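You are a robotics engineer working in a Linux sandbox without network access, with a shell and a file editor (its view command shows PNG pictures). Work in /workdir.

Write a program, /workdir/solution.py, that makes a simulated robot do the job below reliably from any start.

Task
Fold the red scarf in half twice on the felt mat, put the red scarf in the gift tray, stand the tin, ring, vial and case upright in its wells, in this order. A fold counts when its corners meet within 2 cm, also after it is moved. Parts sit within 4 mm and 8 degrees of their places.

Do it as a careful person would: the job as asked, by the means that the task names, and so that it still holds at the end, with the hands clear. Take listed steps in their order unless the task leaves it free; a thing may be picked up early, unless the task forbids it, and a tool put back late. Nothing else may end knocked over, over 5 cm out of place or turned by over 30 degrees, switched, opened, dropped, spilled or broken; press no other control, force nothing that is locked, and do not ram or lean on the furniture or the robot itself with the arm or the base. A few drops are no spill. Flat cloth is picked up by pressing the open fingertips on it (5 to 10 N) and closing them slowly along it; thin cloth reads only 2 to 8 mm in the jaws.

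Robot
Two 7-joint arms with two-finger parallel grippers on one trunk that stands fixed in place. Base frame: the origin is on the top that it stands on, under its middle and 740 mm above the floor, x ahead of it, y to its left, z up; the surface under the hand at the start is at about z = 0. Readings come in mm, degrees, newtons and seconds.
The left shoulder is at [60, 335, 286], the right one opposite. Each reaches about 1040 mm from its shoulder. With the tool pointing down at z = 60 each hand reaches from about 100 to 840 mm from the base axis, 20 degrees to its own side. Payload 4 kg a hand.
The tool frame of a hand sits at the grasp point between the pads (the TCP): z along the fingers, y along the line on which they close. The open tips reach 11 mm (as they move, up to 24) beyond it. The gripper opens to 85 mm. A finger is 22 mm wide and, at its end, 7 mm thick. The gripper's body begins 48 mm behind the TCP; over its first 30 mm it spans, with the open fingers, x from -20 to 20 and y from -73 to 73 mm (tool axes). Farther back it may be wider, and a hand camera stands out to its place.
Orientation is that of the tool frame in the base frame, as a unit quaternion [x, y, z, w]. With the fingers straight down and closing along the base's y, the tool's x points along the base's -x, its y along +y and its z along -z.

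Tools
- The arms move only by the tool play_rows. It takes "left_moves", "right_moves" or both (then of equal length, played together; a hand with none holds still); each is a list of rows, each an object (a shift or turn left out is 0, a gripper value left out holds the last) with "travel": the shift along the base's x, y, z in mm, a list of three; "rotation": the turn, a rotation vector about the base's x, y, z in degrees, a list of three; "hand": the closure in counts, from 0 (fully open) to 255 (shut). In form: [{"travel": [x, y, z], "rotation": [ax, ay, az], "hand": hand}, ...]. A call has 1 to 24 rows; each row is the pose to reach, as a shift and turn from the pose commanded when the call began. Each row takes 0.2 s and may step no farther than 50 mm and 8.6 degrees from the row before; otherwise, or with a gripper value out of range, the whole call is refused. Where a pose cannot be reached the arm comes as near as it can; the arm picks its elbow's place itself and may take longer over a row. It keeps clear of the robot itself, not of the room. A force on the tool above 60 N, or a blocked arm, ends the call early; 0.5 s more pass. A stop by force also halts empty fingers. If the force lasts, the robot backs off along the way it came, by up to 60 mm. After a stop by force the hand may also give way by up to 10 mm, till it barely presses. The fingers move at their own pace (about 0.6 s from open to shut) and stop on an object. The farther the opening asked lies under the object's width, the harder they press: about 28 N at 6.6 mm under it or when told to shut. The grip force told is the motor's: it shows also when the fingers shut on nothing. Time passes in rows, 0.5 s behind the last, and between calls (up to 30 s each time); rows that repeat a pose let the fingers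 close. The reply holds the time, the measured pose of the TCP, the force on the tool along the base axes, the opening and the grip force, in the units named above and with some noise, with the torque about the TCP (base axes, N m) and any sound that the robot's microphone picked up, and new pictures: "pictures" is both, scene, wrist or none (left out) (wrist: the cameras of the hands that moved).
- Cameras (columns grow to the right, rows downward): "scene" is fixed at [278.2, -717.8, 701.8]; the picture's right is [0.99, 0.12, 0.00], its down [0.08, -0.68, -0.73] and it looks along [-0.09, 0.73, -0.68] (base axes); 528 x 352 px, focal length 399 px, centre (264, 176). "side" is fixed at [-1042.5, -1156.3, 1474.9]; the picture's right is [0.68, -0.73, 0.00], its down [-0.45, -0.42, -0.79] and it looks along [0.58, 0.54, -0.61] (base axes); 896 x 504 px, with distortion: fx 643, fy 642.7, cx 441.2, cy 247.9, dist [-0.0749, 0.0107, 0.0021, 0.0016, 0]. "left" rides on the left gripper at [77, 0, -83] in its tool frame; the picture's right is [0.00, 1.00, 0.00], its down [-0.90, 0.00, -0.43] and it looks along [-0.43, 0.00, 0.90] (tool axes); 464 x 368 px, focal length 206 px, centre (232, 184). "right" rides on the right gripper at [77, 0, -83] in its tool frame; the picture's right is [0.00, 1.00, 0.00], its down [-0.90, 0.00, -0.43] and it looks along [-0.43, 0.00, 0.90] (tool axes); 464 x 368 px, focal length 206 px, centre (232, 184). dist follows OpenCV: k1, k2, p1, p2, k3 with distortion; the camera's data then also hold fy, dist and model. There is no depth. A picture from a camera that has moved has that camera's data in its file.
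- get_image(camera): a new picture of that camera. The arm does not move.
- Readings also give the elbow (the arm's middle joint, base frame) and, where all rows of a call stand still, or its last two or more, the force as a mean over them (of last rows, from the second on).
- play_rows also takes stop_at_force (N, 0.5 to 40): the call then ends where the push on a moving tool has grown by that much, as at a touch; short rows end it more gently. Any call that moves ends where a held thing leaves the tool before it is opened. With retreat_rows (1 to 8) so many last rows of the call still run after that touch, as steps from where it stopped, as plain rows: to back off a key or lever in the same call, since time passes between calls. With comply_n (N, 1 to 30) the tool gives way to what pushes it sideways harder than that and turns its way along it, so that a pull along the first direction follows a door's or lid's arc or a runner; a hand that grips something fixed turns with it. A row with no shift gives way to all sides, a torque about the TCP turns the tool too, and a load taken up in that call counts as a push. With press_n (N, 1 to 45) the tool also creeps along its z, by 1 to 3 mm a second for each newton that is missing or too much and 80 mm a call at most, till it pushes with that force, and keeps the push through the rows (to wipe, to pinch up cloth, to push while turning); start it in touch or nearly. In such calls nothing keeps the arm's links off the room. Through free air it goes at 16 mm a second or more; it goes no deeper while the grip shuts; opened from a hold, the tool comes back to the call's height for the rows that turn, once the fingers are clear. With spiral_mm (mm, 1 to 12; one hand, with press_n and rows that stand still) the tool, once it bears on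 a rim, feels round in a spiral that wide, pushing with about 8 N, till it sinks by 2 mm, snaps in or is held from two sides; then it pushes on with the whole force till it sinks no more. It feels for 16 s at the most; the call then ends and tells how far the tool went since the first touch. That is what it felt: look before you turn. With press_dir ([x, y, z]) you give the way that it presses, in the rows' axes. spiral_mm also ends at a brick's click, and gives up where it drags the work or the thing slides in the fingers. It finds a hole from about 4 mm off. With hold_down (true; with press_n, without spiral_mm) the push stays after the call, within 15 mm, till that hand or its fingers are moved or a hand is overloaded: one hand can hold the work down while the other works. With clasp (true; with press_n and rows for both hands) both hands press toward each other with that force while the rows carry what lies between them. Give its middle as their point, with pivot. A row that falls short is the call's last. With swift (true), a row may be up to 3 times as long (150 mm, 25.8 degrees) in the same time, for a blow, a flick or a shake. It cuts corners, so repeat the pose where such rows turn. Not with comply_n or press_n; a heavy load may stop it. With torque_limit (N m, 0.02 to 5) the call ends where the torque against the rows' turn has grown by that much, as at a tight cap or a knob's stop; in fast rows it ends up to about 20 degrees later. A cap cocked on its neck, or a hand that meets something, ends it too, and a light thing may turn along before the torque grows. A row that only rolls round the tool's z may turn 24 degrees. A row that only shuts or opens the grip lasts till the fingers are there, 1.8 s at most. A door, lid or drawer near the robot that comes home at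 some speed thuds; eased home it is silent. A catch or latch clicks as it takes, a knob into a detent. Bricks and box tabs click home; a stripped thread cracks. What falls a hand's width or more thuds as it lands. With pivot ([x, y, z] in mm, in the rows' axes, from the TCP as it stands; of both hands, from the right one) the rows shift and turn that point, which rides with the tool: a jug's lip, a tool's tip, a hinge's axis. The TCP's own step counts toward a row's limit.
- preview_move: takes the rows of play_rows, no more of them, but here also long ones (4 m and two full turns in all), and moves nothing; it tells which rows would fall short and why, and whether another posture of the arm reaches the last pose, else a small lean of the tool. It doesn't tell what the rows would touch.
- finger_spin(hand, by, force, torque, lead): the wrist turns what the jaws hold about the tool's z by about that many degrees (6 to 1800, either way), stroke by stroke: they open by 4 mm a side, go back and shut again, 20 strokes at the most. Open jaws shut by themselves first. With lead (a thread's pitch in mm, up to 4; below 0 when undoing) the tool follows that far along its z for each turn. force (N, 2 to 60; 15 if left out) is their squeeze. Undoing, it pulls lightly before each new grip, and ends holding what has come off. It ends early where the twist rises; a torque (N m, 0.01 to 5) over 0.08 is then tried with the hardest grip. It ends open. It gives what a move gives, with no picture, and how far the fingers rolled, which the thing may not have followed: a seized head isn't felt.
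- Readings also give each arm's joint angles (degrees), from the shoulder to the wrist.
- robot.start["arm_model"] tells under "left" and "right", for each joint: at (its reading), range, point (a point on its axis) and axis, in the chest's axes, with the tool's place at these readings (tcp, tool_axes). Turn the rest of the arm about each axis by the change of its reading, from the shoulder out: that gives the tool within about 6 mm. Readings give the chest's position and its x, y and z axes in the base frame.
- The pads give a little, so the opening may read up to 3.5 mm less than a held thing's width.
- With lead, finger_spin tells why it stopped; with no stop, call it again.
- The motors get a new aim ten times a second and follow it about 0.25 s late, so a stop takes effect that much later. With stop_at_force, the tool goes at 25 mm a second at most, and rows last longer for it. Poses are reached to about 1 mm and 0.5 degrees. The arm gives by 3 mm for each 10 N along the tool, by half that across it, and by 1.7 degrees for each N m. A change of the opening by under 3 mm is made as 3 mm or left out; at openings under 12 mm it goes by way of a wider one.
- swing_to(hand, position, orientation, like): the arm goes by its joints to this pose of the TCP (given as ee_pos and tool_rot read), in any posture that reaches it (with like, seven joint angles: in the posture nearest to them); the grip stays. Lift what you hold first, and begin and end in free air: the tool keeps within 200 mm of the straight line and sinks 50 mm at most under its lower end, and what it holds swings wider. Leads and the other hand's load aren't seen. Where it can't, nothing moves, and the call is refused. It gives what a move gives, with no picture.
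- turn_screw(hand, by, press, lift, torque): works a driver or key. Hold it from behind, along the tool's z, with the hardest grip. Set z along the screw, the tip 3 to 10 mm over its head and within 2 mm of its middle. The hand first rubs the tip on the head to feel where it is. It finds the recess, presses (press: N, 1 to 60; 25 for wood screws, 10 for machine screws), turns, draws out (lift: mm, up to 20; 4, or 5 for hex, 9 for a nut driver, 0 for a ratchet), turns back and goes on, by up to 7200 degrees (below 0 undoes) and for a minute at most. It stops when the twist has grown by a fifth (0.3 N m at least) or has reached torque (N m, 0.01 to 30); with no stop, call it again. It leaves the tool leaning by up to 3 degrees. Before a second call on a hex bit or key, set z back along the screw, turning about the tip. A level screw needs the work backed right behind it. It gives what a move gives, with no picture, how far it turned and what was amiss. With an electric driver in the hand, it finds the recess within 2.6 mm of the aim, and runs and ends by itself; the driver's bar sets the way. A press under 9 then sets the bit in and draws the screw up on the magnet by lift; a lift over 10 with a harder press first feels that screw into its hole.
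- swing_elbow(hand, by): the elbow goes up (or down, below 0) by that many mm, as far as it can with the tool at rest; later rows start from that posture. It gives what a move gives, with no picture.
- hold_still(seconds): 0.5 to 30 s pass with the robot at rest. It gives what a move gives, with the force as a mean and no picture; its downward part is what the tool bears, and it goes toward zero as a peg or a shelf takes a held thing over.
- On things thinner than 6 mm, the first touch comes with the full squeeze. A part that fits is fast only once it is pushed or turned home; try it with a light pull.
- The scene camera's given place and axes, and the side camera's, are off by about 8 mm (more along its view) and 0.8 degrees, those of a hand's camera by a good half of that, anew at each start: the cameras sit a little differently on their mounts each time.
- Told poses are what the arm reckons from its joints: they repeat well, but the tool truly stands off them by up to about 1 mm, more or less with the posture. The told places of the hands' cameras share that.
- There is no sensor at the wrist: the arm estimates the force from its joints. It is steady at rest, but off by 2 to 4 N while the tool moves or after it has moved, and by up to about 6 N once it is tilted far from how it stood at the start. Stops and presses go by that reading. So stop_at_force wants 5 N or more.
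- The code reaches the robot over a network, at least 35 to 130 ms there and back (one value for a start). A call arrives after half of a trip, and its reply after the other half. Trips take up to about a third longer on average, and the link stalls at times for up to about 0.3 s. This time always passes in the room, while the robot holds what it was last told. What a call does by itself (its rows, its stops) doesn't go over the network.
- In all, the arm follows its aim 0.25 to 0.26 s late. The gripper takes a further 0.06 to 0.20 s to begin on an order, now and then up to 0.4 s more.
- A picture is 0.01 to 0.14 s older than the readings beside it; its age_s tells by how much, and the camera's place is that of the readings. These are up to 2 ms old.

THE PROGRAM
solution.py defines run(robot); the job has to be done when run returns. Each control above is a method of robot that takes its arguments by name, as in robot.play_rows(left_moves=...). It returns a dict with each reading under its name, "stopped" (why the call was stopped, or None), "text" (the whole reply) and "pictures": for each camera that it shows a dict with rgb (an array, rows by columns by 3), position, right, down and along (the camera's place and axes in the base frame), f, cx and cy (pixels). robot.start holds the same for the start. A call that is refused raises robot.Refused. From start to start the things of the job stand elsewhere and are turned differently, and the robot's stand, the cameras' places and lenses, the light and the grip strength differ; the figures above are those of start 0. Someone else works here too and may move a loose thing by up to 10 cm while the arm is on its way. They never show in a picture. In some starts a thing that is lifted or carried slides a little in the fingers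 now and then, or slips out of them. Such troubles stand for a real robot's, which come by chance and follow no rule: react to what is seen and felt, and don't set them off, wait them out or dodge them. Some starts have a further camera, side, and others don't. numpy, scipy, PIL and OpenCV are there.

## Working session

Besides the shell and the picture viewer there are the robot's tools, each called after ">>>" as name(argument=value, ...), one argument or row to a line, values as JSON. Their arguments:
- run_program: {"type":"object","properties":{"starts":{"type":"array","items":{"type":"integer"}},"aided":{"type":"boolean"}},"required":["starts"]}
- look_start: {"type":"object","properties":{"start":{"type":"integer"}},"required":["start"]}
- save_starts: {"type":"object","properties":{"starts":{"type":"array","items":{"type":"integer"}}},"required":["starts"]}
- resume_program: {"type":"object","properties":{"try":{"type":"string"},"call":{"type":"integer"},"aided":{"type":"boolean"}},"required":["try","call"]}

Start 0 reads:
clock: 0.0
left_ee_pos: [426.1, 172.0, 248.2]
left_tool_rot: [-0.001, 1.0, 0.0, -0.001]
left_contact_force: [0.0, 0.0, 0.0]
left_moment: [0.0, 0.0, 0.0]
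left_width: 85.2
left_grip_force: 0.0
left_joint angles: [-4.7, 19.9, -37.4, 98.2, 13.0, 66.4, 143.6]
left_elbow: [197.8, 347.9, 682.9]
right_ee_pos: [410.8, -207.2, 336.5]
right_tool_rot: [0.0, 1.0, 0.0, 0.0]
right_contact_force: [0.0, 0.0, 0.0]
right_moment: [0.0, 0.0, 0.0]
right_width: 85.2
right_grip_force: 0.2
right_joint angles: [-32.6, 21.4, -72.5, 90.3, 20.5, 83.3, 138.9]
right_elbow: [178.8, -418.0, 680.1]
chest position: [-0.0, -0.1, 285.8]
chest axes: [[1.0, 0.0004, 0.0], [-0.0004, 1.0, 0.0], [0.0, 0.0, 1.0]]
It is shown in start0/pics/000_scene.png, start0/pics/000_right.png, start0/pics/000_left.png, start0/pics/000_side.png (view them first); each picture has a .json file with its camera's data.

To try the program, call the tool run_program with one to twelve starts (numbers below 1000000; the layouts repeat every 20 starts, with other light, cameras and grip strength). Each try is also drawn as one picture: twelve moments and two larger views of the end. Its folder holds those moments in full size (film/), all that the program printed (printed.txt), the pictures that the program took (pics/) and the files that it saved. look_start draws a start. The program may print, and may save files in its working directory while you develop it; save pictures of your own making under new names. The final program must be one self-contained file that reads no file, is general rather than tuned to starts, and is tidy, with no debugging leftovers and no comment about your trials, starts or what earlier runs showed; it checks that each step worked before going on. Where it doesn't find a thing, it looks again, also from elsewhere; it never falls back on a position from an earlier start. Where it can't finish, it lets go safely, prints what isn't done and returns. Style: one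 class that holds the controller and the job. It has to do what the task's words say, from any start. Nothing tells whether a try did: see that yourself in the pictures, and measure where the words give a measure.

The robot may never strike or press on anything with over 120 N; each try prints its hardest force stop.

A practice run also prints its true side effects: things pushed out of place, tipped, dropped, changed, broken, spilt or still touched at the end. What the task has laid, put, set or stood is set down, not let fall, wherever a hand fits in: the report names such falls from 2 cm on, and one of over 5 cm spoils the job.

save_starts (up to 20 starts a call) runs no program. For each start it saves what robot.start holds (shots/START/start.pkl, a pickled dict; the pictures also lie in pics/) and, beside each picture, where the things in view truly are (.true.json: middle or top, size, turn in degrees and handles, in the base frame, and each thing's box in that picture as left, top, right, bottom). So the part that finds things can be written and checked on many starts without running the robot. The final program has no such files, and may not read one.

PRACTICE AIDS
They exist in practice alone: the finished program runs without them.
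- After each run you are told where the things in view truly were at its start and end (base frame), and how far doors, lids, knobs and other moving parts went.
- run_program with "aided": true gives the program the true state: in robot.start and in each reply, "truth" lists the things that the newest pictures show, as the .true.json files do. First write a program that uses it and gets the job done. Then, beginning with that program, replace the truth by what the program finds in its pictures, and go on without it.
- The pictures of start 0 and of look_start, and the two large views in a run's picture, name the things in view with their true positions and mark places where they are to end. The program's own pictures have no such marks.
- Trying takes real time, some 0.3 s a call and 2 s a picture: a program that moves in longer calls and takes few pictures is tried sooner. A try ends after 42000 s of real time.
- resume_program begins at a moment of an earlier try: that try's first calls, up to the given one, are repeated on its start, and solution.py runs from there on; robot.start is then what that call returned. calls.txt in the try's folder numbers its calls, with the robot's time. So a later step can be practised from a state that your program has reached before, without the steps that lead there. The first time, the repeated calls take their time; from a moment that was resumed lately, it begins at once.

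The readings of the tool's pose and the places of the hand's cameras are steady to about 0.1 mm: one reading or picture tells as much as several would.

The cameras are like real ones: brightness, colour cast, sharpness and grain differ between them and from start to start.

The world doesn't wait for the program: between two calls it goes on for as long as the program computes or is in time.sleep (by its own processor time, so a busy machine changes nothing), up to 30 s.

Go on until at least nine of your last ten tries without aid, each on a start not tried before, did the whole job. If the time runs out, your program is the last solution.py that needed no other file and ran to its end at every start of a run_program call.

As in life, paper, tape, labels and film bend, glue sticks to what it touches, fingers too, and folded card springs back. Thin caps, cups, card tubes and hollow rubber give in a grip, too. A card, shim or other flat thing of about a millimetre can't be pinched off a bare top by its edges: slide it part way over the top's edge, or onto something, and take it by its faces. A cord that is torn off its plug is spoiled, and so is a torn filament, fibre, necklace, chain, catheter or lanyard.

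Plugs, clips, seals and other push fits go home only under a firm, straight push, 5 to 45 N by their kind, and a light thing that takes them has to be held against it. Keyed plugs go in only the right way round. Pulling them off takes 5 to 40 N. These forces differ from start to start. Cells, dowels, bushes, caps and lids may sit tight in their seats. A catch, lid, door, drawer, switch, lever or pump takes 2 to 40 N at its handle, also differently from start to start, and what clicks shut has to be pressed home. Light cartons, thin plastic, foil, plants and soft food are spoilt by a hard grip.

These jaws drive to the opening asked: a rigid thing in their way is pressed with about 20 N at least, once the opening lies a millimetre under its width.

```bash
cd /workdir; ls -laR . | head -50; for f in start0/pics/*.json; do echo $f; cat $f; echo; done; nproc; free -g; python3 -c "import sys; print(sys.version)"; pip list 2>/dev/null
```

```text
.:
total 16
drwxr-xr-x  4 agent agent 4096 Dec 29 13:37 .
drwxr-xr-x 22 root  root  4096 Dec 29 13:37 ..
drwxr-xr-x  2 agent agent 4096 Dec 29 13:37 pics
drwxr-xr-x  3 agent agent 4096 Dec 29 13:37 start0

./pics:
total 8
drwxr-xr-x 2 agent agent 4096 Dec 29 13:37 .
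drwxr-xr-x 4 agent agent 4096 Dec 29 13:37 ..

./start0:
total 12
drwxr-xr-x 3 agent agent 4096 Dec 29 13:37 .
drwxr-xr-x 4 agent agent 4096 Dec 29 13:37 ..
drwxr-xr-x 2 agent agent 4096 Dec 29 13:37 pics

./start0/pics:
total 1484
drwxr-xr-x 2 agent agent   4096 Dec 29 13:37 .
drwxr-xr-x 3 agent agent   4096 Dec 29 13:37 ..
-rw-r--r-- 1 agent agent    192 Jan  1  1970 000_left.json
-rw-r--r-- 1 agent agent 276119 Jan  1  1970 000_left.png
-rw-r--r-- 1 agent agent    191 Jan  1  1970 000_right.json
-rw-r--r-- 1 agent agent 263923 Jan  1  1970 000_right.png
-rw-r--r-- 1 agent agent    195 Jan  1  1970 000_scene.json
-rw-r--r-- 1 agent agent 286123 Jan  1  1970 000_scene.png
-rw-r--r-- 1 agent agent    278 Jan  1  1970 000_side.json
-rw-r--r-- 1 agent agent 660199 Jan  1  1970 000_side.png
start0/pics/000_left.json
{"position": [349.1, 172.1, 331.1], "right": [-0.0012, 1.0, 0.0005], "down": [0.9035, 0.0008, 0.4286], "along": [0.4286, 0.0009, -0.9035], "f": 206.0, "cx": 232.0, "cy": 184.0, "age_s": 0.021}
start0/pics/000_right.json
{"position": [333.5, -207.1, 419.4], "right": [-0.0, 1.0, 0.0004], "down": [0.9022, -0.0001, 0.4313], "along": [0.4313, 0.0005, -0.9022], "f": 206.0, "cx": 232.0, "cy": 184.0, "age_s": 0.018}
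start0/pics/000_scene.json
{"position": [278.2, -717.8, 701.8], "right": [0.9928, 0.1196, 0.0], "down": [0.0815, -0.6766, -0.7319], "along": [-0.0876, 0.7266, -0.6814], "f": 399.2, "cx": 264.0, "cy": 176.0, "age_s": 0.085}
start0/pics/000_side.json
{"position": [-1042.5, -1156.3, 1474.9], "right": [0.6841, -0.7294, 0.0], "down": [-0.4485, -0.4206, -0.7886], "along": [0.5752, 0.5395, -0.6149], "f": 643.0, "cx": 441.2, "cy": 247.9, "fy": 642.7, "dist": [-0.0749, 0.0107, 0.0021, 0.0016, 0], "model": "radial", "age_s": 0.106}
2
               total        used        free      shared  buff/cache   available
Mem:               3           0           3           0           0           3
Swap:              0           0           0
3.13.15 (main, Aug  5 2026, 12:25:43) [GCC 15.3.0]
```

View /workdir/start0/pics/000_scene.png

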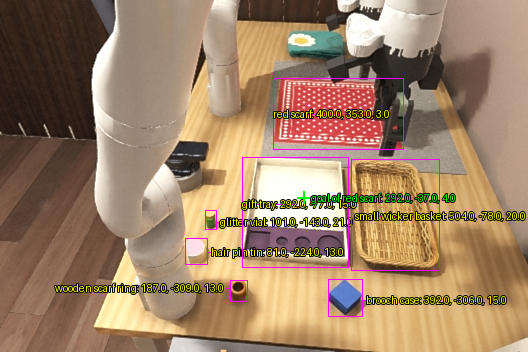

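View /workdir/start0/pics/000_right.png

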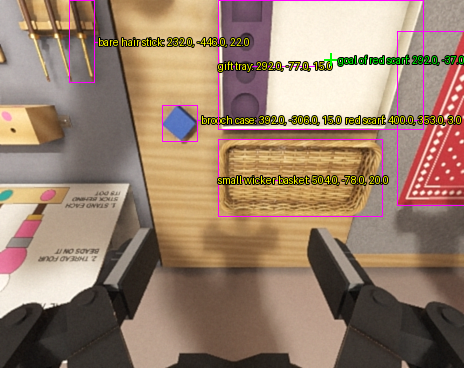

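View /workdir/start0/pics/000_left.png

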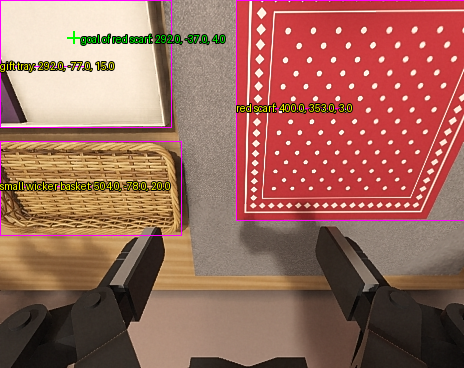

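View /workdir/start0/pics/000_side.png

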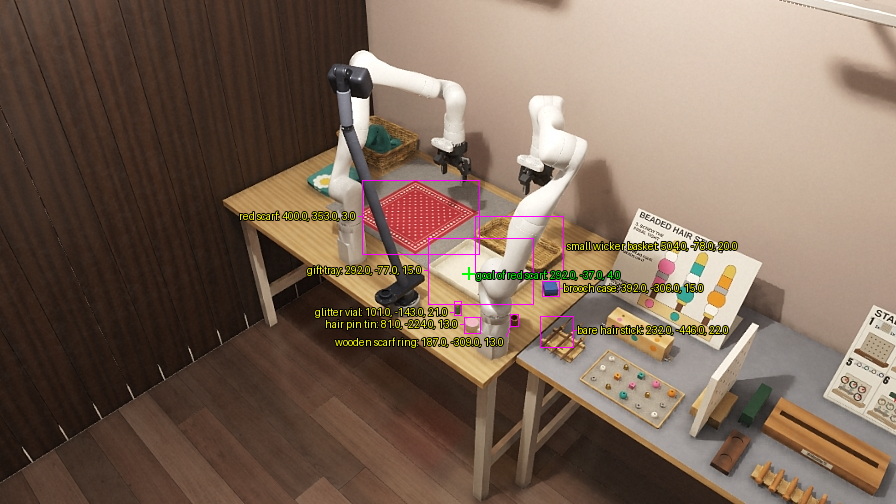

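>>> save_starts(
  starts=[0,1,2,3,4,5,6,7,8,9,10,11,12,13,14,15,16,17,18,19],
)

```text
shots/0: start.pkl, pics/000_scene.true.json, pics/000_right.true.json, pics/000_left.true.json, pics/000_side.true.json
shots/1: start.pkl, pics/000_scene.true.json, pics/000_right.true.json, pics/000_left.true.json, pics/000_side.true.json
shots/2: start.pkl, pics/000_scene.true.json, pics/000_right.true.json, pics/000_left.true.json, pics/000_side.true.json
shots/3: start.pkl, pics/000_scene.true.json, pics/000_right.true.json, pics/000_left.true.json, pics/000_side.true.json
shots/4: start.pkl, pics/000_scene.true.json, pics/000_right.true.json, pics/000_left.true.json, pics/000_side.true.json
shots/5: start.pkl, pics/000_scene.true.json, pics/000_right.true.json, pics/000_left.true.json, pics/000_side.true.json
shots/6: start.pkl, pics/000_scene.true.json, pics/000_right.true.json, pics/000_left.true.json, pics/000_side.true.json
shots/7: start.pkl, pics/000_scene.true.json, pics/000_right.true.json, pics/000_left.true.json, pics/000_side.true.json
shots/8: start.pkl, pics/000_scene.true.json, pics/000_right.true.json, pics/000_left.true.json, pics/000_side.true.json
shots/9: start.pkl, pics/000_scene.true.json, pics/000_right.true.json, pics/000_left.true.json, pics/000_side.true.json
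shots/10: start.pkl, pics/000_scene.true.json, pics/000_right.true.json, pics/000_left.true.json, pics/000_side.true.json
shots/11: start.pkl, pics/000_scene.true.json, pics/000_right.true.json, pics/000_left.true.json, pics/000_side.true.json
shots/12: start.pkl, pics/000_scene.true.json, pics/000_right.true.json, pics/000_left.true.json, pics/000_side.true.json
shots/13: start.pkl, pics/000_scene.true.json, pics/000_right.true.json, pics/000_left.true.json, pics/000_side.true.json
shots/14: start.pkl, pics/000_scene.true.json, pics/000_right.true.json, pics/000_left.true.json, pics/000_side.true.json
shots/15: start.pkl, pics/000_scene.true.json, pics/000_right.true.json, pics/000_left.true.json, pics/000_side.true.json
shots/16: start.pkl, pics/000_scene.true.json, pics/000_right.true.json, pics/000_left.true.json, pics/000_side.true.json
shots/17: start.pkl, pics/000_scene.true.json, pics/000_right.true.json, pics/000_left.true.json, pics/000_side.true.json
shots/18: start.pkl, pics/000_scene.true.json, pics/000_right.true.json, pics/000_left.true.json, pics/000_side.true.json
shots/19: start.pkl, pics/000_scene.true.json, pics/000_right.true.json, pics/000_left.true.json, pics/000_side.true.json
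```

```bash
cd /workdir; ls -R shots/0; cat shots/0/pics/000_scene.true.json; echo; cat shots/0/pics/000_side.true.json; python3 -c "
import pickle
d=pickle.load(open('shots/0/start.pkl','rb'))
for k,v in d.items():
    if k=='pictures':
        for c,p in v.items(): print(c,{a:(b if a!='rgb' else b.shape) for a,b in p.items()})
    else: print(k,':',v)
import numpy,scipy,cv2,PIL
print(numpy.__version__,scipy.__version__,cv2.__version__,PIL.__version__)
"; python3 -c "import matplotlib"; python3 -c "import mujoco"
```

```text
shots/0:
pics
start.pkl

shots/0/pics:
000_left.json
000_left.png
000_left.true.json
000_right.json
000_right.png
000_right.true.json
000_scene.json
000_scene.png
000_scene.true.json
000_side.json
000_side.png
000_side.true.json
{"time_s": 0.0, "things": [{"name": "red scarf", "centre": [400.0, 353.0, 3.0], "corners": [[220.0, 533.0, 3.0], [220.0, 173.0, 3.0], [580.0, 173.0, 3.0], [580.0, 533.0, 3.0]], "top_z": 3.0, "own_corners": [[220.0, 533.0, 3.0], [220.0, 173.0, 3.0], [580.0, 173.0, 3.0], [580.0, 533.0, 3.0]], "lies_open": 1.0, "box": [273, 78, 403, 149]}, {"name": "felt mat", "top": [460.0, 373.0, 3.0], "size": [580.0, 540.0], "yaw": 90.0}, {"name": "gift tray", "top": [292.0, -37.0, 4.0], "size": [214.0, 212.0], "yaw": 90.0}, {"name": "hair pin tin", "centre": [81.0, -224.0, 13.0], "size": [50.0, 50.0, 25.0], "yaw": -163.0, "tilt": 0, "foot_top_z": [0.0, 25.0], "box": [185, 238, 207, 264]}, {"name": "wooden scarf ring", "centre": [187.0, -309.0, 13.0], "size": [32.0, 32.0, 26.0], "yaw": 4.0, "tilt": 0, "foot_top_z": [0.0, 26.0], "box": [230, 280, 247, 301]}, {"name": "glitter vial", "centre": [101.0, -143.0, 21.0], "size": [23.0, 23.0, 42.0], "yaw": -26.0, "tilt": 0, "foot_top_z": [0.0, 42.0], "box": [205, 210, 216, 229]}, {"name": "brooch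 case", "centre": [392.0, -306.0, 15.0], "size": [44.0, 44.0, 29.0], "yaw": -133.0, "tilt": 0, "foot_top_z": [0.0, 29.0], "box": [328, 279, 362, 316]}, {"name": "small wicker basket", "centre": [504.0, -78.0, 20.0], "size": [320.0, 170.0, 40.0], "yaw": -91.0, "tilt": 0, "foot_top_z": [0.0, 40.0], "box": [351, 159, 439, 270]}, {"name": "gift tray", "centre": [292.0, -77.0, 15.0], "size": [300.0, 218.0, 30.0], "yaw": -90.0, "tilt": 0, "foot_top_z": [0.0, 30.0], "box": [242, 157, 348, 267]}, {"name": "bare hair stick", "centre": [232.0, -446.0, 22.0], "size": [13.0, 13.0, 179.0], "yaw": -90.0, "tilt": 90, "foot_top_z": [15.0, 29.0]}]}
{"time_s": 0.0, "things": [{"name": "red scarf", "centre": [400.0, 353.0, 3.0], "corners": [[220.0, 533.0, 3.0], [220.0, 173.0, 3.0], [580.0, 173.0, 3.0], [580.0, 533.0, 3.0]], "top_z": 3.0, "own_corners": [[220.0, 533.0, 3.0], [220.0, 173.0, 3.0], [580.0, 173.0, 3.0], [580.0, 533.0, 3.0]], "lies_open": 1.0, "box": [362, 180, 479, 254]}, {"name": "felt mat", "top": [460.0, 373.0, 3.0], "size": [580.0, 540.0], "yaw": 90.0}, {"name": "gift tray", "top": [292.0, -37.0, 4.0], "size": [214.0, 212.0], "yaw": 90.0}, {"name": "hair pin tin", "centre": [81.0, -224.0, 13.0], "size": [50.0, 50.0, 25.0], "yaw": -163.0, "tilt": 0, "foot_top_z": [0.0, 25.0], "box": [464, 317, 480, 333]}, {"name": "wooden scarf ring", "centre": [187.0, -309.0, 13.0], "size": [32.0, 32.0, 26.0], "yaw": 4.0, "tilt": 0, "foot_top_z": [0.0, 26.0], "box": [510, 314, 518, 326]}, {"name": "glitter vial", "centre": [101.0, -143.0, 21.0], "size": [23.0, 23.0, 42.0], "yaw": -26.0, "tilt": 0, "foot_top_z": [0.0, 42.0], "box": [454, 301, 461, 315]}, {"name": "brooch case", "centre": [392.0, -306.0, 15.0], "size": [44.0, 44.0, 29.0], "yaw": -133.0, "tilt": 0, "foot_top_z": [0.0, 29.0], "box":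 [542, 281, 559, 296]}, {"name": "small wicker basket", "centre": [504.0, -78.0, 20.0], "size": [320.0, 170.0, 40.0], "yaw": -91.0, "tilt": 0, "foot_top_z": [0.0, 40.0], "box": [475, 216, 563, 272]}, {"name": "gift tray", "centre": [292.0, -77.0, 15.0], "size": [300.0, 218.0, 30.0], "yaw": -90.0, "tilt": 0, "foot_top_z": [0.0, 30.0], "box": [428, 238, 533, 304]}, {"name": "bare hair stick", "centre": [232.0, -446.0, 22.0], "size": [13.0, 13.0, 179.0], "yaw": -90.0, "tilt": 90, "foot_top_z": [15.0, 29.0], "box": [540, 316, 573, 347]}]}stopped : None
text : clock: 0.0
left_ee_pos: [426.1, 172.0, 248.2]
left_tool_rot: [-0.001, 1.0, 0.0, -0.001]
left_contact_force: [0.0, 0.0, 0.0]
left_moment: [0.0, 0.0, 0.0]
left_width: 85.2
left_grip_force: 0.0
left_joint angles: [-4.7, 19.9, -37.4, 98.2, 13.0, 66.4, 143.6]
left_elbow: [197.8, 347.9, 682.9]
right_ee_pos: [410.8, -207.2, 336.5]
right_tool_rot: [0.0, 1.0, 0.0, 0.0]
right_contact_force: [0.0, 0.0, 0.0]
right_moment: [0.0, 0.0, 0.0]
right_width: 85.2
right_grip_force: 0.2
right_joint angles: [-32.6, 21.4, -72.5, 90.3, 20.5, 83.3, 138.9]
right_elbow: [178.8, -418.0, 680.1]
chest position: [-0.0, -0.1, 285.8]
chest axes: [[1.0, 0.0004, 0.0], [-0.0004, 1.0, 0.0], [0.0, 0.0, 1.0]]
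clock : 0.0
left_ee_pos : [426.1, 172.0, 248.2]
left_tool_rot : [-0.001, 1.0, 0.0, -0.001]
left_contact_force : [0.0, 0.0, 0.0]
left_moment : [0.0, 0.0, 0.0]
left_width : 85.2
left_grip_force : 0.0
left_joint angles : [-4.7, 19.9, -37.4, 98.2, 13.0, 66.4, 143.6]
left_elbow : [197.8, 347.9, 682.9]
right_ee_pos : [410.8, -207.2, 336.5]
right_tool_rot : [0.0, 1.0, 0.0, 0.0]
right_contact_force : [0.0, 0.0, 0.0]
right_moment : [0.0, 0.0, 0.0]
right_width : 85.2
right_grip_force : 0.2
right_joint angles : [-32.6, 21.4, -72.5, 90.3, 20.5, 83.3, 138.9]
right_elbow : [178.8, -418.0, 680.1]
chest position : [-0.0, -0.1, 285.8]
chest axes : [[1.0, 0.0004, 0.0], [-0.0004, 1.0, 0.0], [0.0, 0.0, 1.0]]
scene {'position': array([ 278.2, -717.8,  701.8]), 'right': array([0.9928, 0.1196, 0.    ]), 'down': array([ 0.0815, -0.6766, -0.7319]), 'along': array([-0.0876,  0.7266, -0.6814]), 'f': 399.2, 'cx': 264.0, 'cy': 176.0, 'age_s': 0.085, 'rgb': (352, 528, 3)}
right {'position': array([ 333.5, -207.1,  419.4]), 'right': array([-0.e+00,  1.e+00,  4.e-04]), 'down': array([ 9.022e-01, -1.000e-04,  4.313e-01]), 'along': array([ 4.313e-01,  5.000e-04, -9.022e-01]), 'f': 206.0, 'cx': 232.0, 'cy': 184.0, 'age_s': 0.018, 'rgb': (368, 464, 3)}
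left {'position': array([349.1, 172.1, 331.1]), 'right': array([-1.2e-03,  1.0e+00,  5.0e-04]), 'down': array([9.035e-01, 8.000e-04, 4.286e-01]), 'along': array([ 4.286e-01,  9.000e-04, -9.035e-01]), 'f': 206.0, 'cx': 232.0, 'cy': 184.0, 'age_s': 0.021, 'rgb': (368, 464, 3)}
side {'position': array([-1042.5, -1156.3,  1474.9]), 'right': array([ 0.6841, -0.7294,  0.    ]), 'down': array([-0.4485, -0.4206, -0.7886]), 'along': array([ 0.5752,  0.5395, -0.6149]), 'f': 643.0, 'cx': 441.2, 'cy': 247.9, 'fy': 642.7, 'dist': array([-0.0749,  0.0107,  0.0021,  0.0016,  0.    ]), 'model': 'radial', 'age_s': 0.106, 'rgb': (504, 896, 3)}
arm_model : {'left': {'at': [-4.67, 19.89, -37.39, 98.23, 12.98, 66.41, 143.62], 'range': [[-175.0, 175.0], [-126.0, 126.0], [-175.0, 175.0], [2.0, 145.0], [-175.0, 175.0], [-117.0, 117.0], [-175.0, 175.0]], 'point': [[60.0, 330.0, -128.3], [59.6, 335.4, 0.0], [130.4, 347.5, 197.9], [198.5, 348.0, 397.0], [349.0, 229.6, 314.5], [427.0, 171.9, 272.0], [426.5, 171.8, 104.5]], 'axis': [[0.0, 0.0, -1.0], [-0.0815, 0.9967, 0.0], [0.339, 0.0277, 0.9404], [0.5045, 0.8384, -0.2066], [0.7374, -0.5428, -0.402], [0.5924, 0.8056, -0.001], [-0.0022, 0.0004, -1.0]], 'slides': [False, False, False, False, False, False, False], 'tcp': [426.2, 171.9, -37.5], 'tool_axes': [[-1.0, -0.0009, 0.0022], [-0.0009, 1.0, 0.0004], [-0.0022, 0.0004, -1.0]]}, 'right': {'at': [-32.64, 21.39, -72.52, 90.35, 20.5, 83.35, 138.86], 'range': [[-175.0, 175.0], [-126.0, 126.0], [-175.0, 175.0], [2.0, 145.0], [-175.0, 175.0], [-117.0, 117.0], [-175.0, 175.0]], 'point': [[60.0, -330.0, -128.3], [57.1, -334.5, 0.0], [118.3, -381.3, 195.9], [179.1, -418.0, 394.0], [331.3, -277.1, 372.2], [410.4, -207.7, 360.0], [410.4, -207.5, 192.6]], 'axis': [[0.0, 0.0, 1.0], [0.5393, 0.8421, 0.0], [-0.3071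, 0.1967, -0.9311], [-0.5859, 0.732, 0.3478], [-0.7481, -0.6535, 0.1152], [-0.6579, 0.7531, -0.0001], [-0.0006, -0.0003, 1.0]], 'slides': [False, False, False, False, False, False, False], 'tcp': [410.5, -207.5, 50.5], 'tool_axes': [[-1.0, 0.0, -0.0006], [0.0, 1.0, 0.0003], [0.0006, 0.0003, -1.0]]}}
2.3.5 1.16.1 4.12.0 12.3.0Traceback (most recent call last):
  File "<string>", line 1, in <module>
    import matplotlib
ModuleNotFoundError: No module named 'matplotlib'
```

```bash
cd /workdir; cat > tbl.py <<'E'
import json,pickle,sys
for s in range(20):
    d=pickle.load(open(f'shots/{s}/start.pkl','rb'))
    th={}
    for c in ['scene','side','left','right']:
        try: t=json.load(open(f'shots/{s}/pics/000_{c}.true.json'))
        except: continue
        for x in t['things']:
            th[x['name']+('_top' if 'top' in x else '')]=x
    print('==',s,list(d['pictures']),d['left_ee_pos'],d['right_ee_pos'],d['pictures']['scene']['position'],d['pictures']['scene']['f'], d['chest position'])
    for k,x in th.items():
        print('   ',k,x.get('centre',x.get('top')),x.get('size',x.get('corners')),x.get('yaw'))
E
python3 tbl.py
python3 -c "
from PIL import Image
for part in range(2):
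    W=Image.new('RGB',(528*3,352*4))
    for i in range(10):
        s=part*10+i
        W.paste(Image.open(f'shots/{s}/pics/000_scene.png'),(528*(i%3),352*(i//3)))
    W.save(f'pics/scenes{part}.png')
"
```

```text
== 0 ['scene', 'right', 'left', 'side'] [426.1, 172.0, 248.2] [410.8, -207.2, 336.5] [ 278.2 -717.8  701.8] 399.2 [-0.0, -0.1, 285.8]
    red scarf [400.0, 353.0, 3.0] [[220.0, 533.0, 3.0], [220.0, 173.0, 3.0], [580.0, 173.0, 3.0], [580.0, 533.0, 3.0]] None
    felt mat_top [460.0, 373.0, 3.0] [580.0, 540.0] 90.0
    gift tray_top [292.0, -37.0, 4.0] [214.0, 212.0] 90.0
    hair pin tin [81.0, -224.0, 13.0] [50.0, 50.0, 25.0] -163.0
    wooden scarf ring [187.0, -309.0, 13.0] [32.0, 32.0, 26.0] 4.0
    glitter vial [101.0, -143.0, 21.0] [23.0, 23.0, 42.0] -26.0
    brooch case [392.0, -306.0, 15.0] [44.0, 44.0, 29.0] -133.0
    small wicker basket [504.0, -78.0, 20.0] [320.0, 170.0, 40.0] -91.0
    gift tray [292.0, -77.0, 15.0] [300.0, 218.0, 30.0] -90.0
    bare hair stick [232.0, -446.0, 22.0] [13.0, 13.0, 179.0] -90.0
== 1 ['scene', 'right', 'left', 'side'] [450.3, 93.2, 244.2] [545.0, -363.7, 264.3] [ 407.1 -695.6  743.9] 416.0 [0.1, -0.0, 285.6]
    red scarf [400.0, 353.0, 3.0] [[220.0, 533.0, 3.0], [220.0, 173.0, 3.0], [580.0, 173.0, 3.0], [580.0, 533.0, 3.0]] None
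    felt mat_top [460.0, 373.0, 3.0] [580.0, 540.0] 90.0
    gift tray_top [292.0, -37.0, 4.0] [214.0, 212.0] 90.0
    hair pin tin [217.0, -318.0, 13.0] [50.0, 50.0, 25.0] 50.0
    wooden scarf ring [302.0, -301.0, 13.0] [32.0, 32.0, 26.0] -33.0
    glitter vial [503.0, -315.0, 21.0] [23.0, 23.0, 42.0] 85.0
    brooch case [396.0, -309.0, 15.0] [44.0, 44.0, 29.0] -169.0
    small wicker basket [566.0, -109.0, 20.0] [320.0, 170.0, 40.0] -74.0
    hair stick pattern card [619.0, -645.0, 133.0] [420.0, 193.0, 265.0] -90.0
    gift tray [292.0, -77.0, 15.0] [300.0, 218.0, 30.0] -90.0
    bare hair stick [232.0, -522.0, 22.0] [13.0, 13.0, 179.0] -90.0
    stick rest [210.0, -485.0, 11.0] [115.0, 85.0, 22.0] -90.0
== 2 ['scene', 'right', 'left', 'side'] [371.9, -53.7, 243.8] [409.0, -523.0, 319.8] [-362.3 -921.5  917.7] 483.6 [-0.1, 0.1, 285.7]
    red scarf [400.0, 153.0, 3.0] [[220.0, 333.0, 3.0], [220.0, -27.0, 3.0], [580.0, -27.0, 3.0], [580.0, 333.0, 3.0]] None
    felt mat_top [460.0, 173.0, 3.0] [580.0, 540.0] 90.0
    gift tray_top [292.0, -237.0, 4.0] [214.0, 212.0] 90.0
    hair pin tin [545.0, -533.0, 13.0] [50.0, 50.0, 25.0] -57.0
    wooden scarf ring [162.0, -542.0, 13.0] [32.0, 32.0, 26.0] -142.0
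    glitter vial [370.0, -502.0, 21.0] [23.0, 23.0, 42.0] 82.0
    brooch case [302.0, -531.0, 15.0] [44.0, 44.0, 29.0] -171.0
    gift tray [292.0, -277.0, 15.0] [300.0, 218.0, 30.0] -90.0
    small wicker basket [531.0, -291.0, 20.0] [320.0, 170.0, 40.0] -88.0
    bare hair stick [232.0, -722.0, 22.0] [13.0, 13.0, 179.0] -90.0
    stick rest [210.0, -685.0, 11.0] [115.0, 85.0, 22.0] -90.0
    hair stick pattern card [619.0, -845.0, 133.0] [420.0, 193.0, 265.0] -90.0
== 3 ['scene', 'right', 'left', 'side'] [439.0, 137.2, 278.8] [426.8, -171.4, 296.0] [-162.4 -319.  1034.3] 308.9 [0.0, -0.2, 285.8]
    red scarf [400.0, 353.0, 3.0] [[220.0, 533.0, 3.0], [220.0, 173.0, 3.0], [580.0, 173.0, 3.0], [580.0, 533.0, 3.0]] None
    felt mat_top [460.0, 373.0, 3.0] [580.0, 540.0] 90.0
    gift tray_top [292.0, -37.0, 4.0] [214.0, 212.0] 90.0
    hair pin tin [21.0, -241.0, 13.0] [50.0, 50.0, 25.0] 1.0
    wooden scarf ring [322.0, -288.0, 13.0] [32.0, 32.0, 26.0] 91.0
    glitter vial [374.0, -270.0, 21.0] [23.0, 23.0, 42.0] -58.0
    brooch case [108.0, -138.0, 15.0] [44.0, 44.0, 29.0] 102.0
    small wicker basket [523.0, -125.0, 20.0] [320.0, 170.0, 40.0] -90.0
    gift tray [292.0, -77.0, 15.0] [300.0, 218.0, 30.0] -90.0
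    bare hair stick [232.0, -446.0, 22.0] [13.0, 13.0, 179.0] -90.0
== 4 ['scene', 'right', 'left', 'side'] [452.4, -83.9, 326.6] [206.6, -781.5, 277.0] [ 605.7 -782.6 1050. ] 344.9 [-0.2, -0.0, 285.7]
    red scarf [400.0, 53.0, 3.0] [[220.0, 233.0, 3.0], [220.0, -127.0, 3.0], [580.0, -127.0, 3.0], [580.0, 233.0, 3.0]] None
    felt mat_top [460.0, 73.0, 3.0] [580.0, 540.0] 90.0
    gift tray_top [292.0, -337.0, 4.0] [214.0, 212.0] 90.0
    hair pin tin [566.0, -609.0, 13.0] [50.0, 50.0, 25.0] 148.0
    wooden scarf ring [144.0, -638.0, 13.0] [32.0, 32.0, 26.0] 179.0
    glitter vial [202.0, -559.0, 21.0] [23.0, 23.0, 42.0] -104.0
    brooch case [487.0, -625.0, 15.0] [44.0, 44.0, 29.0] 161.0
    bare hair stick [232.0, -822.0, 22.0] [13.0, 13.0, 179.0] -90.0
    stick rest [210.0, -785.0, 11.0] [115.0, 85.0, 22.0] -90.0
    pearl bead [260.0, -930.0, 11.0] [18.0, 18.0, 13.0] -90.0
    spacer bead [160.0, -930.0, 8.0] [17.0, 17.0, 8.0] -90.0
    bead tray [210.0, -1030.0, 5.0] [260.0, 160.0, 9.0] -90.0
    small wicker basket [498.0, -390.0, 20.0] [320.0, 170.0, 40.0] -91.0
== 5 ['scene', 'right', 'left', 'side'] [446.8, 106.9, 322.5] [490.6, -234.2, 273.6] [-398.6 -991.1 1336.3] 483.6 [-0.0, 0.0, 285.8]
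    red scarf [400.0, 353.0, 3.0] [[220.0, 533.0, 3.0], [220.0, 173.0, 3.0], [580.0, 173.0, 3.0], [580.0, 533.0, 3.0]] None
    felt mat_top [460.0, 373.0, 3.0] [580.0, 540.0] 90.0
    gift tray_top [292.0, -37.0, 4.0] [214.0, 212.0] 90.0
    hair pin tin [571.0, -369.0, 13.0] [50.0, 50.0, 25.0] -5.0
    wooden scarf ring [125.0, -100.0, 13.0] [32.0, 32.0, 26.0] -146.0
    glitter vial [258.0, -361.0, 21.0] [23.0, 23.0, 42.0] -35.0
    brooch case [419.0, -350.0, 15.0] [44.0, 44.0, 29.0] 14.0
    small wicker basket [527.0, -110.0, 20.0] [320.0, 170.0, 40.0] -92.0
    gift tray [292.0, -77.0, 15.0] [300.0, 218.0, 30.0] -90.0
    bare hair stick [232.0, -484.0, 22.0] [13.0, 13.0, 179.0] -90.0
== 6 ['scene', 'right', 'left', 'side'] [376.1, -3.0, 248.8] [61.8, -676.4, 325.2] [  167.7 -1346.8   982.4] 483.6 [-0.1, 0.0, 285.8]
    red scarf [400.0, -47.0, 3.0] [[220.0, 133.0, 3.0], [220.0, -227.0, 3.0], [580.0, -227.0, 3.0], [580.0, 133.0, 3.0]] None
    felt mat_top [460.0, -27.0, 3.0] [580.0, 540.0] 90.0
    gift tray_top [292.0, -438.0, 4.0] [214.0, 212.0] 90.0
    hair pin tin [269.0, -767.0, 13.0] [50.0, 50.0, 25.0] 86.0
    wooden scarf ring [412.0, -722.0, 13.0] [32.0, 32.0, 26.0] 141.0
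    glitter vial [91.0, -730.0, 21.0] [23.0, 23.0, 42.0] -140.0
    brooch case [123.0, -661.0, 15.0] [44.0, 44.0, 29.0] 90.0
    bare hair stick [232.0, -923.0, 22.0] [13.0, 13.0, 179.0] -90.0
    stick rest [210.0, -885.0, 11.0] [115.0, 85.0, 22.0] -90.0
    gift tray [292.0, -478.0, 15.0] [300.0, 218.0, 30.0] -90.0
    folded teal t-shirt [355.0, 372.0, 10.0] [189.0, 229.0, 21.0] -91.0
== 7 ['scene', 'right', 'left', 'side'] [436.9, 140.8, 297.7] [479.5, -255.9, 339.9] [ 604.2 -591.8  830.7] 399.9 [0.1, -0.0, 285.8]
    red scarf [400.0, 353.0, 3.0] [[220.0, 533.0, 3.0], [220.0, 173.0, 3.0], [580.0, 173.0, 3.0], [580.0, 533.0, 3.0]] None
    felt mat_top [460.0, 373.0, 3.0] [580.0, 540.0] 90.0
    gift tray_top [292.0, -37.0, 4.0] [214.0, 212.0] 90.0
    hair pin tin [210.0, -329.0, 13.0] [50.0, 50.0, 25.0] -32.0
    wooden scarf ring [321.0, -326.0, 13.0] [32.0, 32.0, 26.0] -25.0
    glitter vial [134.0, -225.0, 21.0] [23.0, 23.0, 42.0] 160.0
    brooch case [548.0, -322.0, 15.0] [44.0, 44.0, 29.0] -35.0
    small wicker basket [529.0, -102.0, 20.0] [320.0, 170.0, 40.0] -93.0
    gift tray [292.0, -77.0, 15.0] [300.0, 218.0, 30.0] -90.0
== 8 ['scene', 'right', 'left', 'side'] [506.8, 196.0, 244.6] [459.7, -289.6, 244.9] [ 641.6 -708.3  690.7] 413.6 [-0.1, -0.1, 285.7]
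    red scarf [400.0, 353.0, 3.0] [[220.0, 533.0, 3.0], [220.0, 173.0, 3.0], [580.0, 173.0, 3.0], [580.0, 533.0, 3.0]] None
    felt mat_top [460.0, 373.0, 3.0] [580.0, 540.0] 90.0
    gift tray_top [292.0, -37.0, 4.0] [214.0, 212.0] 90.0
    hair pin tin [267.0, -333.0, 13.0] [50.0, 50.0, 25.0] -120.0
    wooden scarf ring [85.0, -215.0, 13.0] [32.0, 32.0, 26.0] -64.0
    glitter vial [419.0, -371.0, 21.0] [23.0, 23.0, 42.0] 118.0
    brooch case [506.0, -316.0, 15.0] [44.0, 44.0, 29.0] 105.0
    small wicker basket [502.0, -87.0, 20.0] [320.0, 170.0, 40.0] -92.0
    gift tray [292.0, -77.0, 15.0] [300.0, 218.0, 30.0] -90.0
    bare hair stick [232.0, -522.0, 22.0] [13.0, 13.0, 179.0] -90.0
    stick rest [210.0, -485.0, 11.0] [115.0, 85.0, 22.0] -90.0
    hair stick pattern card [619.0, -645.0, 133.0] [420.0, 193.0, 265.0] -90.0
== 9 ['scene', 'right', 'left', 'side'] [543.6, -6.6, 326.9] [207.7, -781.3, 302.5] [  368.1 -1141.1   714.4] 376.4 [-0.1, 0.0, 285.7]
    red scarf [350.0, -97.0, 3.0] [[170.0, 83.0, 3.0], [170.0, -277.0, 3.0], [530.0, -277.0, 3.0], [530.0, 83.0, 3.0]] None
    felt mat_top [410.0, -77.0, 3.0] [580.0, 540.0] 90.0
    gift tray_top [242.0, -487.0, 4.0] [214.0, 212.0] 90.0
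    hair pin tin [11.0, -748.0, 13.0] [50.0, 50.0, 25.0] 102.0
    wooden scarf ring [230.0, -786.0, 13.0] [32.0, 32.0, 26.0] 177.0
    glitter vial [86.0, -677.0, 21.0] [23.0, 23.0, 42.0] -39.0
    brooch case [464.0, -746.0, 15.0] [44.0, 44.0, 29.0] -91.0
    bare hair stick [182.0, -972.0, 22.0] [13.0, 13.0, 179.0] -90.0
    stick rest [160.0, -935.0, 11.0] [115.0, 85.0, 22.0] -90.0
    gift tray [242.0, -527.0, 15.0] [300.0, 218.0, 30.0] -90.0
    pearl bead [160.0, -1080.0, 11.0] [18.0, 18.0, 13.0] -90.0
    spacer bead [110.0, -1080.0, 8.0] [17.0, 17.0, 8.0] -90.0
== 10 ['scene', 'right', 'left', 'side'] [417.1, 193.6, 282.4] [502.5, -208.5, 255.2] [  210.3 -1038.    900. ] 483.6 [0.2, 0.1, 285.8]
    red scarf [400.0, 353.0, 3.0] [[220.0, 533.0, 3.0], [220.0, 173.0, 3.0], [580.0, 173.0, 3.0], [580.0, 533.0, 3.0]] None
    felt mat_top [460.0, 373.0, 3.0] [580.0, 540.0] 90.0
    gift tray_top [292.0, -37.0, 4.0] [214.0, 212.0] 90.0
    hair pin tin [593.0, -300.0, 13.0] [50.0, 50.0, 25.0] 20.0
    wooden scarf ring [355.0, -286.0, 13.0] [32.0, 32.0, 26.0] 100.0
    glitter vial [115.0, -228.0, 21.0] [23.0, 23.0, 42.0] -153.0
    brooch case [450.0, -291.0, 15.0] [44.0, 44.0, 29.0] 18.0
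    small wicker basket [512.0, -85.0, 20.0] [320.0, 170.0, 40.0] -89.0
    gift tray [292.0, -77.0, 15.0] [300.0, 218.0, 30.0] -90.0
    bare hair stick [232.0, -446.0, 22.0] [13.0, 13.0, 179.0] -90.0
== 11 ['scene', 'right', 'left', 'side'] [537.5, -81.0, 325.0] [67.9, -805.2, 238.7] [ 336.8 -900.1 1023.7] 386.1 [0.1, -0.1, 285.8]
    red scarf [400.0, 53.0, 3.0] [[220.0, 233.0, 3.0], [220.0, -127.0, 3.0], [580.0, -127.0, 3.0], [580.0, 233.0, 3.0]] None
    felt mat_top [460.0, 73.0, 3.0] [580.0, 540.0] 90.0
    gift tray_top [292.0, -337.0, 4.0] [214.0, 212.0] 90.0
    hair pin tin [389.0, -616.0, 13.0] [50.0, 50.0, 25.0] -72.0
    wooden scarf ring [167.0, -580.0, 13.0] [32.0, 32.0, 26.0] 93.0
    glitter vial [100.0, -637.0, 21.0] [23.0, 23.0, 42.0] 35.0
    brooch case [513.0, -626.0, 15.0] [44.0, 44.0, 29.0] 39.0
    bare hair stick [232.0, -746.0, 22.0] [13.0, 13.0, 179.0] -90.0
    stick rest [210.0, -785.0, 11.0] [115.0, 85.0, 22.0] -90.0
    spacer bead [160.0, -930.0, 8.0] [17.0, 17.0, 8.0] -90.0
    pearl bead [260.0, -930.0, 11.0] [18.0, 18.0, 13.0] -90.0
    bead tray [210.0, -1030.0, 5.0] [260.0, 160.0, 9.0] -90.0
    small wicker basket [522.0, -391.0, 20.0] [320.0, 170.0, 40.0] -99.0
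== 12 ['scene', 'right', 'left', 'side'] [542.4, -31.0, 289.2] [210.2, -782.0, 282.0] [  304.7 -1118.4   709.6] 404.8 [-0.1, -0.1, 285.7]
    red scarf [350.0, 3.0, 3.0] [[170.0, 183.0, 3.0], [170.0, -177.0, 3.0], [530.0, -177.0, 3.0], [530.0, 183.0, 3.0]] None
    felt mat_top [410.0, 23.0, 3.0] [580.0, 540.0] 90.0
    gift tray_top [242.0, -387.0, 4.0] [214.0, 212.0] 90.0
    hair pin tin [75.0, -614.0, 13.0] [50.0, 50.0, 25.0] 163.0
    wooden scarf ring [369.0, -690.0, 13.0] [32.0, 32.0, 26.0] 30.0
    glitter vial [469.0, -695.0, 21.0] [23.0, 23.0, 42.0] -77.0
    brooch case [290.0, -664.0, 15.0] [44.0, 44.0, 29.0] -11.0
    bare hair stick [182.0, -872.0, 22.0] [13.0, 13.0, 179.0] -90.0
    stick rest [160.0, -835.0, 11.0] [115.0, 85.0, 22.0] -90.0
    pearl bead [160.0, -980.0, 11.0] [18.0, 18.0, 13.0] -90.0
    spacer bead [110.0, -980.0, 8.0] [17.0, 17.0, 8.0] -90.0
    bead tray [160.0, -1080.0, 5.0] [260.0, 160.0, 9.0] -90.0
    gift tray [242.0, -427.0, 15.0] [300.0, 218.0, 30.0] -90.0
== 13 ['scene', 'right', 'left', 'side'] [542.0, -41.4, 305.8] [208.6, -781.8, 294.0] [ 657.6 -983.3  832.7] 390.3 [0.1, -0.2, 285.7]
    red scarf [400.0, 53.0, 3.0] [[220.0, 233.0, 3.0], [220.0, -127.0, 3.0], [580.0, -127.0, 3.0], [580.0, 233.0, 3.0]] None
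    felt mat_top [460.0, 73.0, 3.0] [580.0, 540.0] 90.0
    gift tray_top [292.0, -337.0, 4.0] [214.0, 212.0] 90.0
    hair pin tin [490.0, -626.0, 13.0] [50.0, 50.0, 25.0] -103.0
    wooden scarf ring [248.0, -629.0, 13.0] [32.0, 32.0, 26.0] 62.0
    glitter vial [131.0, -597.0, 21.0] [23.0, 23.0, 42.0] -55.0
    brooch case [358.0, -616.0, 15.0] [44.0, 44.0, 29.0] -176.0
    bare hair stick [232.0, -822.0, 22.0] [13.0, 13.0, 179.0] -90.0
    stick rest [210.0, -785.0, 11.0] [115.0, 85.0, 22.0] -90.0
    pearl bead [260.0, -930.0, 11.0] [18.0, 18.0, 13.0] -90.0
    spacer bead [160.0, -930.0, 8.0] [17.0, 17.0, 8.0] -90.0
    bead tray [210.0, -1030.0, 5.0] [260.0, 160.0, 9.0] -90.0
== 14 ['scene', 'right', 'left', 'side'] [372.8, -52.3, 251.7] [345.3, -502.0, 241.4] [ 135.7 -870.7  816.7] 358.0 [0.0, 0.1, 285.7]
    red scarf [400.0, 53.0, 3.0] [[220.0, 233.0, 3.0], [220.0, -127.0, 3.0], [580.0, -127.0, 3.0], [580.0, 233.0, 3.0]] None
    felt mat_top [460.0, 73.0, 3.0] [580.0, 540.0] 90.0
    gift tray_top [292.0, -337.0, 4.0] [214.0, 212.0] 90.0
    hair pin tin [150.0, -597.0, 13.0] [50.0, 50.0, 25.0] -50.0
    wooden scarf ring [526.0, -609.0, 13.0] [32.0, 32.0, 26.0] 136.0
    glitter vial [460.0, -618.0, 21.0] [23.0, 23.0, 42.0] 139.0
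    brooch case [389.0, -598.0, 15.0] [44.0, 44.0, 29.0] -114.0
    gift tray [292.0, -377.0, 15.0] [300.0, 218.0, 30.0] -90.0
    small wicker basket [496.0, -387.0, 20.0] [320.0, 170.0, 40.0] -90.0
    bare hair stick [232.0, -822.0, 22.0] [13.0, 13.0, 179.0] -90.0
    stick rest [210.0, -785.0, 11.0] [115.0, 85.0, 22.0] -90.0
== 15 ['scene', 'right', 'left', 'side'] [540.1, -59.5, 292.2] [205.6, -780.3, 261.1] [  622.6 -1565.6  1309.7] 483.6 [-0.2, 0.0, 285.8]
    red scarf [350.0, 3.0, 3.0] [[170.0, 183.0, 3.0], [170.0, -177.0, 3.0], [530.0, -177.0, 3.0], [530.0, 183.0, 3.0]] None
    felt mat_top [410.0, 23.0, 3.0] [580.0, 540.0] 90.0
    gift tray_top [242.0, -388.0, 4.0] [214.0, 212.0] 90.0
    hair pin tin [44.0, -629.0, 13.0] [50.0, 50.0, 25.0] 74.0
    wooden scarf ring [260.0, -647.0, 13.0] [32.0, 32.0, 26.0] -21.0
    glitter vial [366.0, -710.0, 21.0] [23.0, 23.0, 42.0] 144.0
    brooch case [429.0, -690.0, 15.0] [44.0, 44.0, 29.0] -3.0
    bare hair stick [182.0, -873.0, 22.0] [13.0, 13.0, 179.0] -90.0
    stick rest [160.0, -835.0, 11.0] [115.0, 85.0, 22.0] -90.0
    pearl bead [160.0, -980.0, 11.0] [18.0, 18.0, 13.0] -90.0
    spacer bead [110.0, -980.0, 8.0] [17.0, 17.0, 8.0] -90.0
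    bead tray [160.0, -1080.0, 5.0] [260.0, 160.0, 9.0] -90.0
    gift tray [242.0, -428.0, 15.0] [300.0, 218.0, 30.0] -90.0
== 16 ['scene', 'right', 'left', 'side'] [450.6, 90.7, 270.0] [462.4, -286.4, 302.2] [ 607.4 -758.   655. ] 444.7 [-0.1, 0.0, 285.7]
    red scarf [400.0, 303.0, 3.0] [[220.0, 483.0, 3.0], [220.0, 123.0, 3.0], [580.0, 123.0, 3.0], [580.0, 483.0, 3.0]] None
    felt mat_top [460.0, 323.0, 3.0] [580.0, 540.0] 90.0
    gift tray_top [292.0, -87.0, 4.0] [214.0, 212.0] 90.0
    hair pin tin [237.0, -346.0, 13.0] [50.0, 50.0, 25.0] -85.0
    wooden scarf ring [433.0, -378.0, 13.0] [32.0, 32.0, 26.0] 1.0
    glitter vial [605.0, -348.0, 21.0] [23.0, 23.0, 42.0] -138.0
    brooch case [329.0, -384.0, 15.0] [44.0, 44.0, 29.0] 121.0
    small wicker basket [496.0, -137.0, 20.0] [320.0, 170.0, 40.0] -90.0
    gift tray [292.0, -127.0, 15.0] [300.0, 218.0, 30.0] -90.0
    bare hair stick [232.0, -534.0, 22.0] [13.0, 13.0, 179.0] -90.0
== 17 ['scene', 'right', 'left', 'side'] [443.0, 122.4, 297.0] [474.9, -263.8, 270.9] [ 205.6 -734.5  658.1] 397.8 [0.0, 0.1, 285.8]
    red scarf [400.0, 353.0, 3.0] [[220.0, 533.0, 3.0], [220.0, 173.0, 3.0], [580.0, 173.0, 3.0], [580.0, 533.0, 3.0]] None
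    felt mat_top [460.0, 373.0, 3.0] [580.0, 540.0] 90.0
    gift tray_top [292.0, -38.0, 4.0] [214.0, 212.0] 90.0
    hair pin tin [338.0, -333.0, 13.0] [50.0, 50.0, 25.0] 129.0
    wooden scarf ring [109.0, -187.0, 13.0] [32.0, 32.0, 26.0] 130.0
    glitter vial [527.0, -282.0, 21.0] [23.0, 23.0, 42.0] -107.0
    brooch case [194.0, -327.0, 15.0] [44.0, 44.0, 29.0] -143.0
    small wicker basket [516.0, -85.0, 20.0] [320.0, 170.0, 40.0] -87.0
    gift tray [292.0, -78.0, 15.0] [300.0, 218.0, 30.0] -90.0
    bare hair stick [232.0, -523.0, 22.0] [13.0, 13.0, 179.0] -90.0
    stick rest [210.0, -485.0, 11.0] [115.0, 85.0, 22.0] -90.0
    hair stick pattern card [619.0, -645.0, 133.0] [420.0, 193.0, 265.0] -90.0
== 18 ['scene', 'right', 'left', 'side'] [507.4, 193.7, 284.8] [499.0, -337.4, 319.1] [351.1 884.1 884.4] 310.2 [0.0, 0.0, 285.7]
    red scarf [350.0, 353.0, 3.0] [[170.0, 533.0, 3.0], [170.0, 173.0, 3.0], [530.0, 173.0, 3.0], [530.0, 533.0, 3.0]] None
    felt mat_top [410.0, 373.0, 3.0] [580.0, 540.0] 90.0
    gift tray_top [242.0, -37.0, 4.0] [214.0, 212.0] 90.0
    hair pin tin [373.0, -303.0, 13.0] [50.0, 50.0, 25.0] -97.0
    wooden scarf ring [189.0, -349.0, 13.0] [32.0, 32.0, 26.0] 143.0
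    glitter vial [449.0, -348.0, 21.0] [23.0, 23.0, 42.0] 24.0
    brooch case [179.0, -275.0, 15.0] [44.0, 44.0, 29.0] -66.0
    small wicker basket [482.0, -85.0, 20.0] [320.0, 170.0, 40.0] -90.0
    hair stick pattern card [569.0, -645.0, 133.0] [420.0, 193.0, 265.0] -90.0
== 19 ['scene', 'right', 'left', 'side'] [543.5, -5.0, 292.1] [207.7, -781.4, 245.4] [  387.  -1384.7   928.1] 483.6 [-0.0, -0.1, 285.8]
    red scarf [350.0, 3.0, 3.0] [[170.0, 183.0, 3.0], [170.0, -177.0, 3.0], [530.0, -177.0, 3.0], [530.0, 183.0, 3.0]] None
    felt mat_top [410.0, 23.0, 3.0] [580.0, 540.0] 90.0
    gift tray_top [242.0, -387.0, 4.0] [214.0, 212.0] 90.0
    hair pin tin [191.0, -636.0, 13.0] [50.0, 50.0, 25.0] 131.0
    wooden scarf ring [418.0, -670.0, 13.0] [32.0, 32.0, 26.0] 155.0
    glitter vial [38.0, -625.0, 21.0] [23.0, 23.0, 42.0] -22.0
    brooch case [319.0, -651.0, 15.0] [44.0, 44.0, 29.0] -34.0
    bare hair stick [182.0, -872.0, 22.0] [13.0, 13.0, 179.0] -90.0
    stick rest [160.0, -835.0, 11.0] [115.0, 85.0, 22.0] -90.0
    pearl bead [160.0, -980.0, 11.0] [18.0, 18.0, 13.0] -90.0
    spacer bead [110.0, -980.0, 8.0] [17.0, 17.0, 8.0] -90.0
    bead tray [160.0, -1080.0, 5.0] [260.0, 160.0, 9.0] -90.0
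    gift tray [242.0, -427.0, 15.0] [300.0, 218.0, 30.0] -90.0
```

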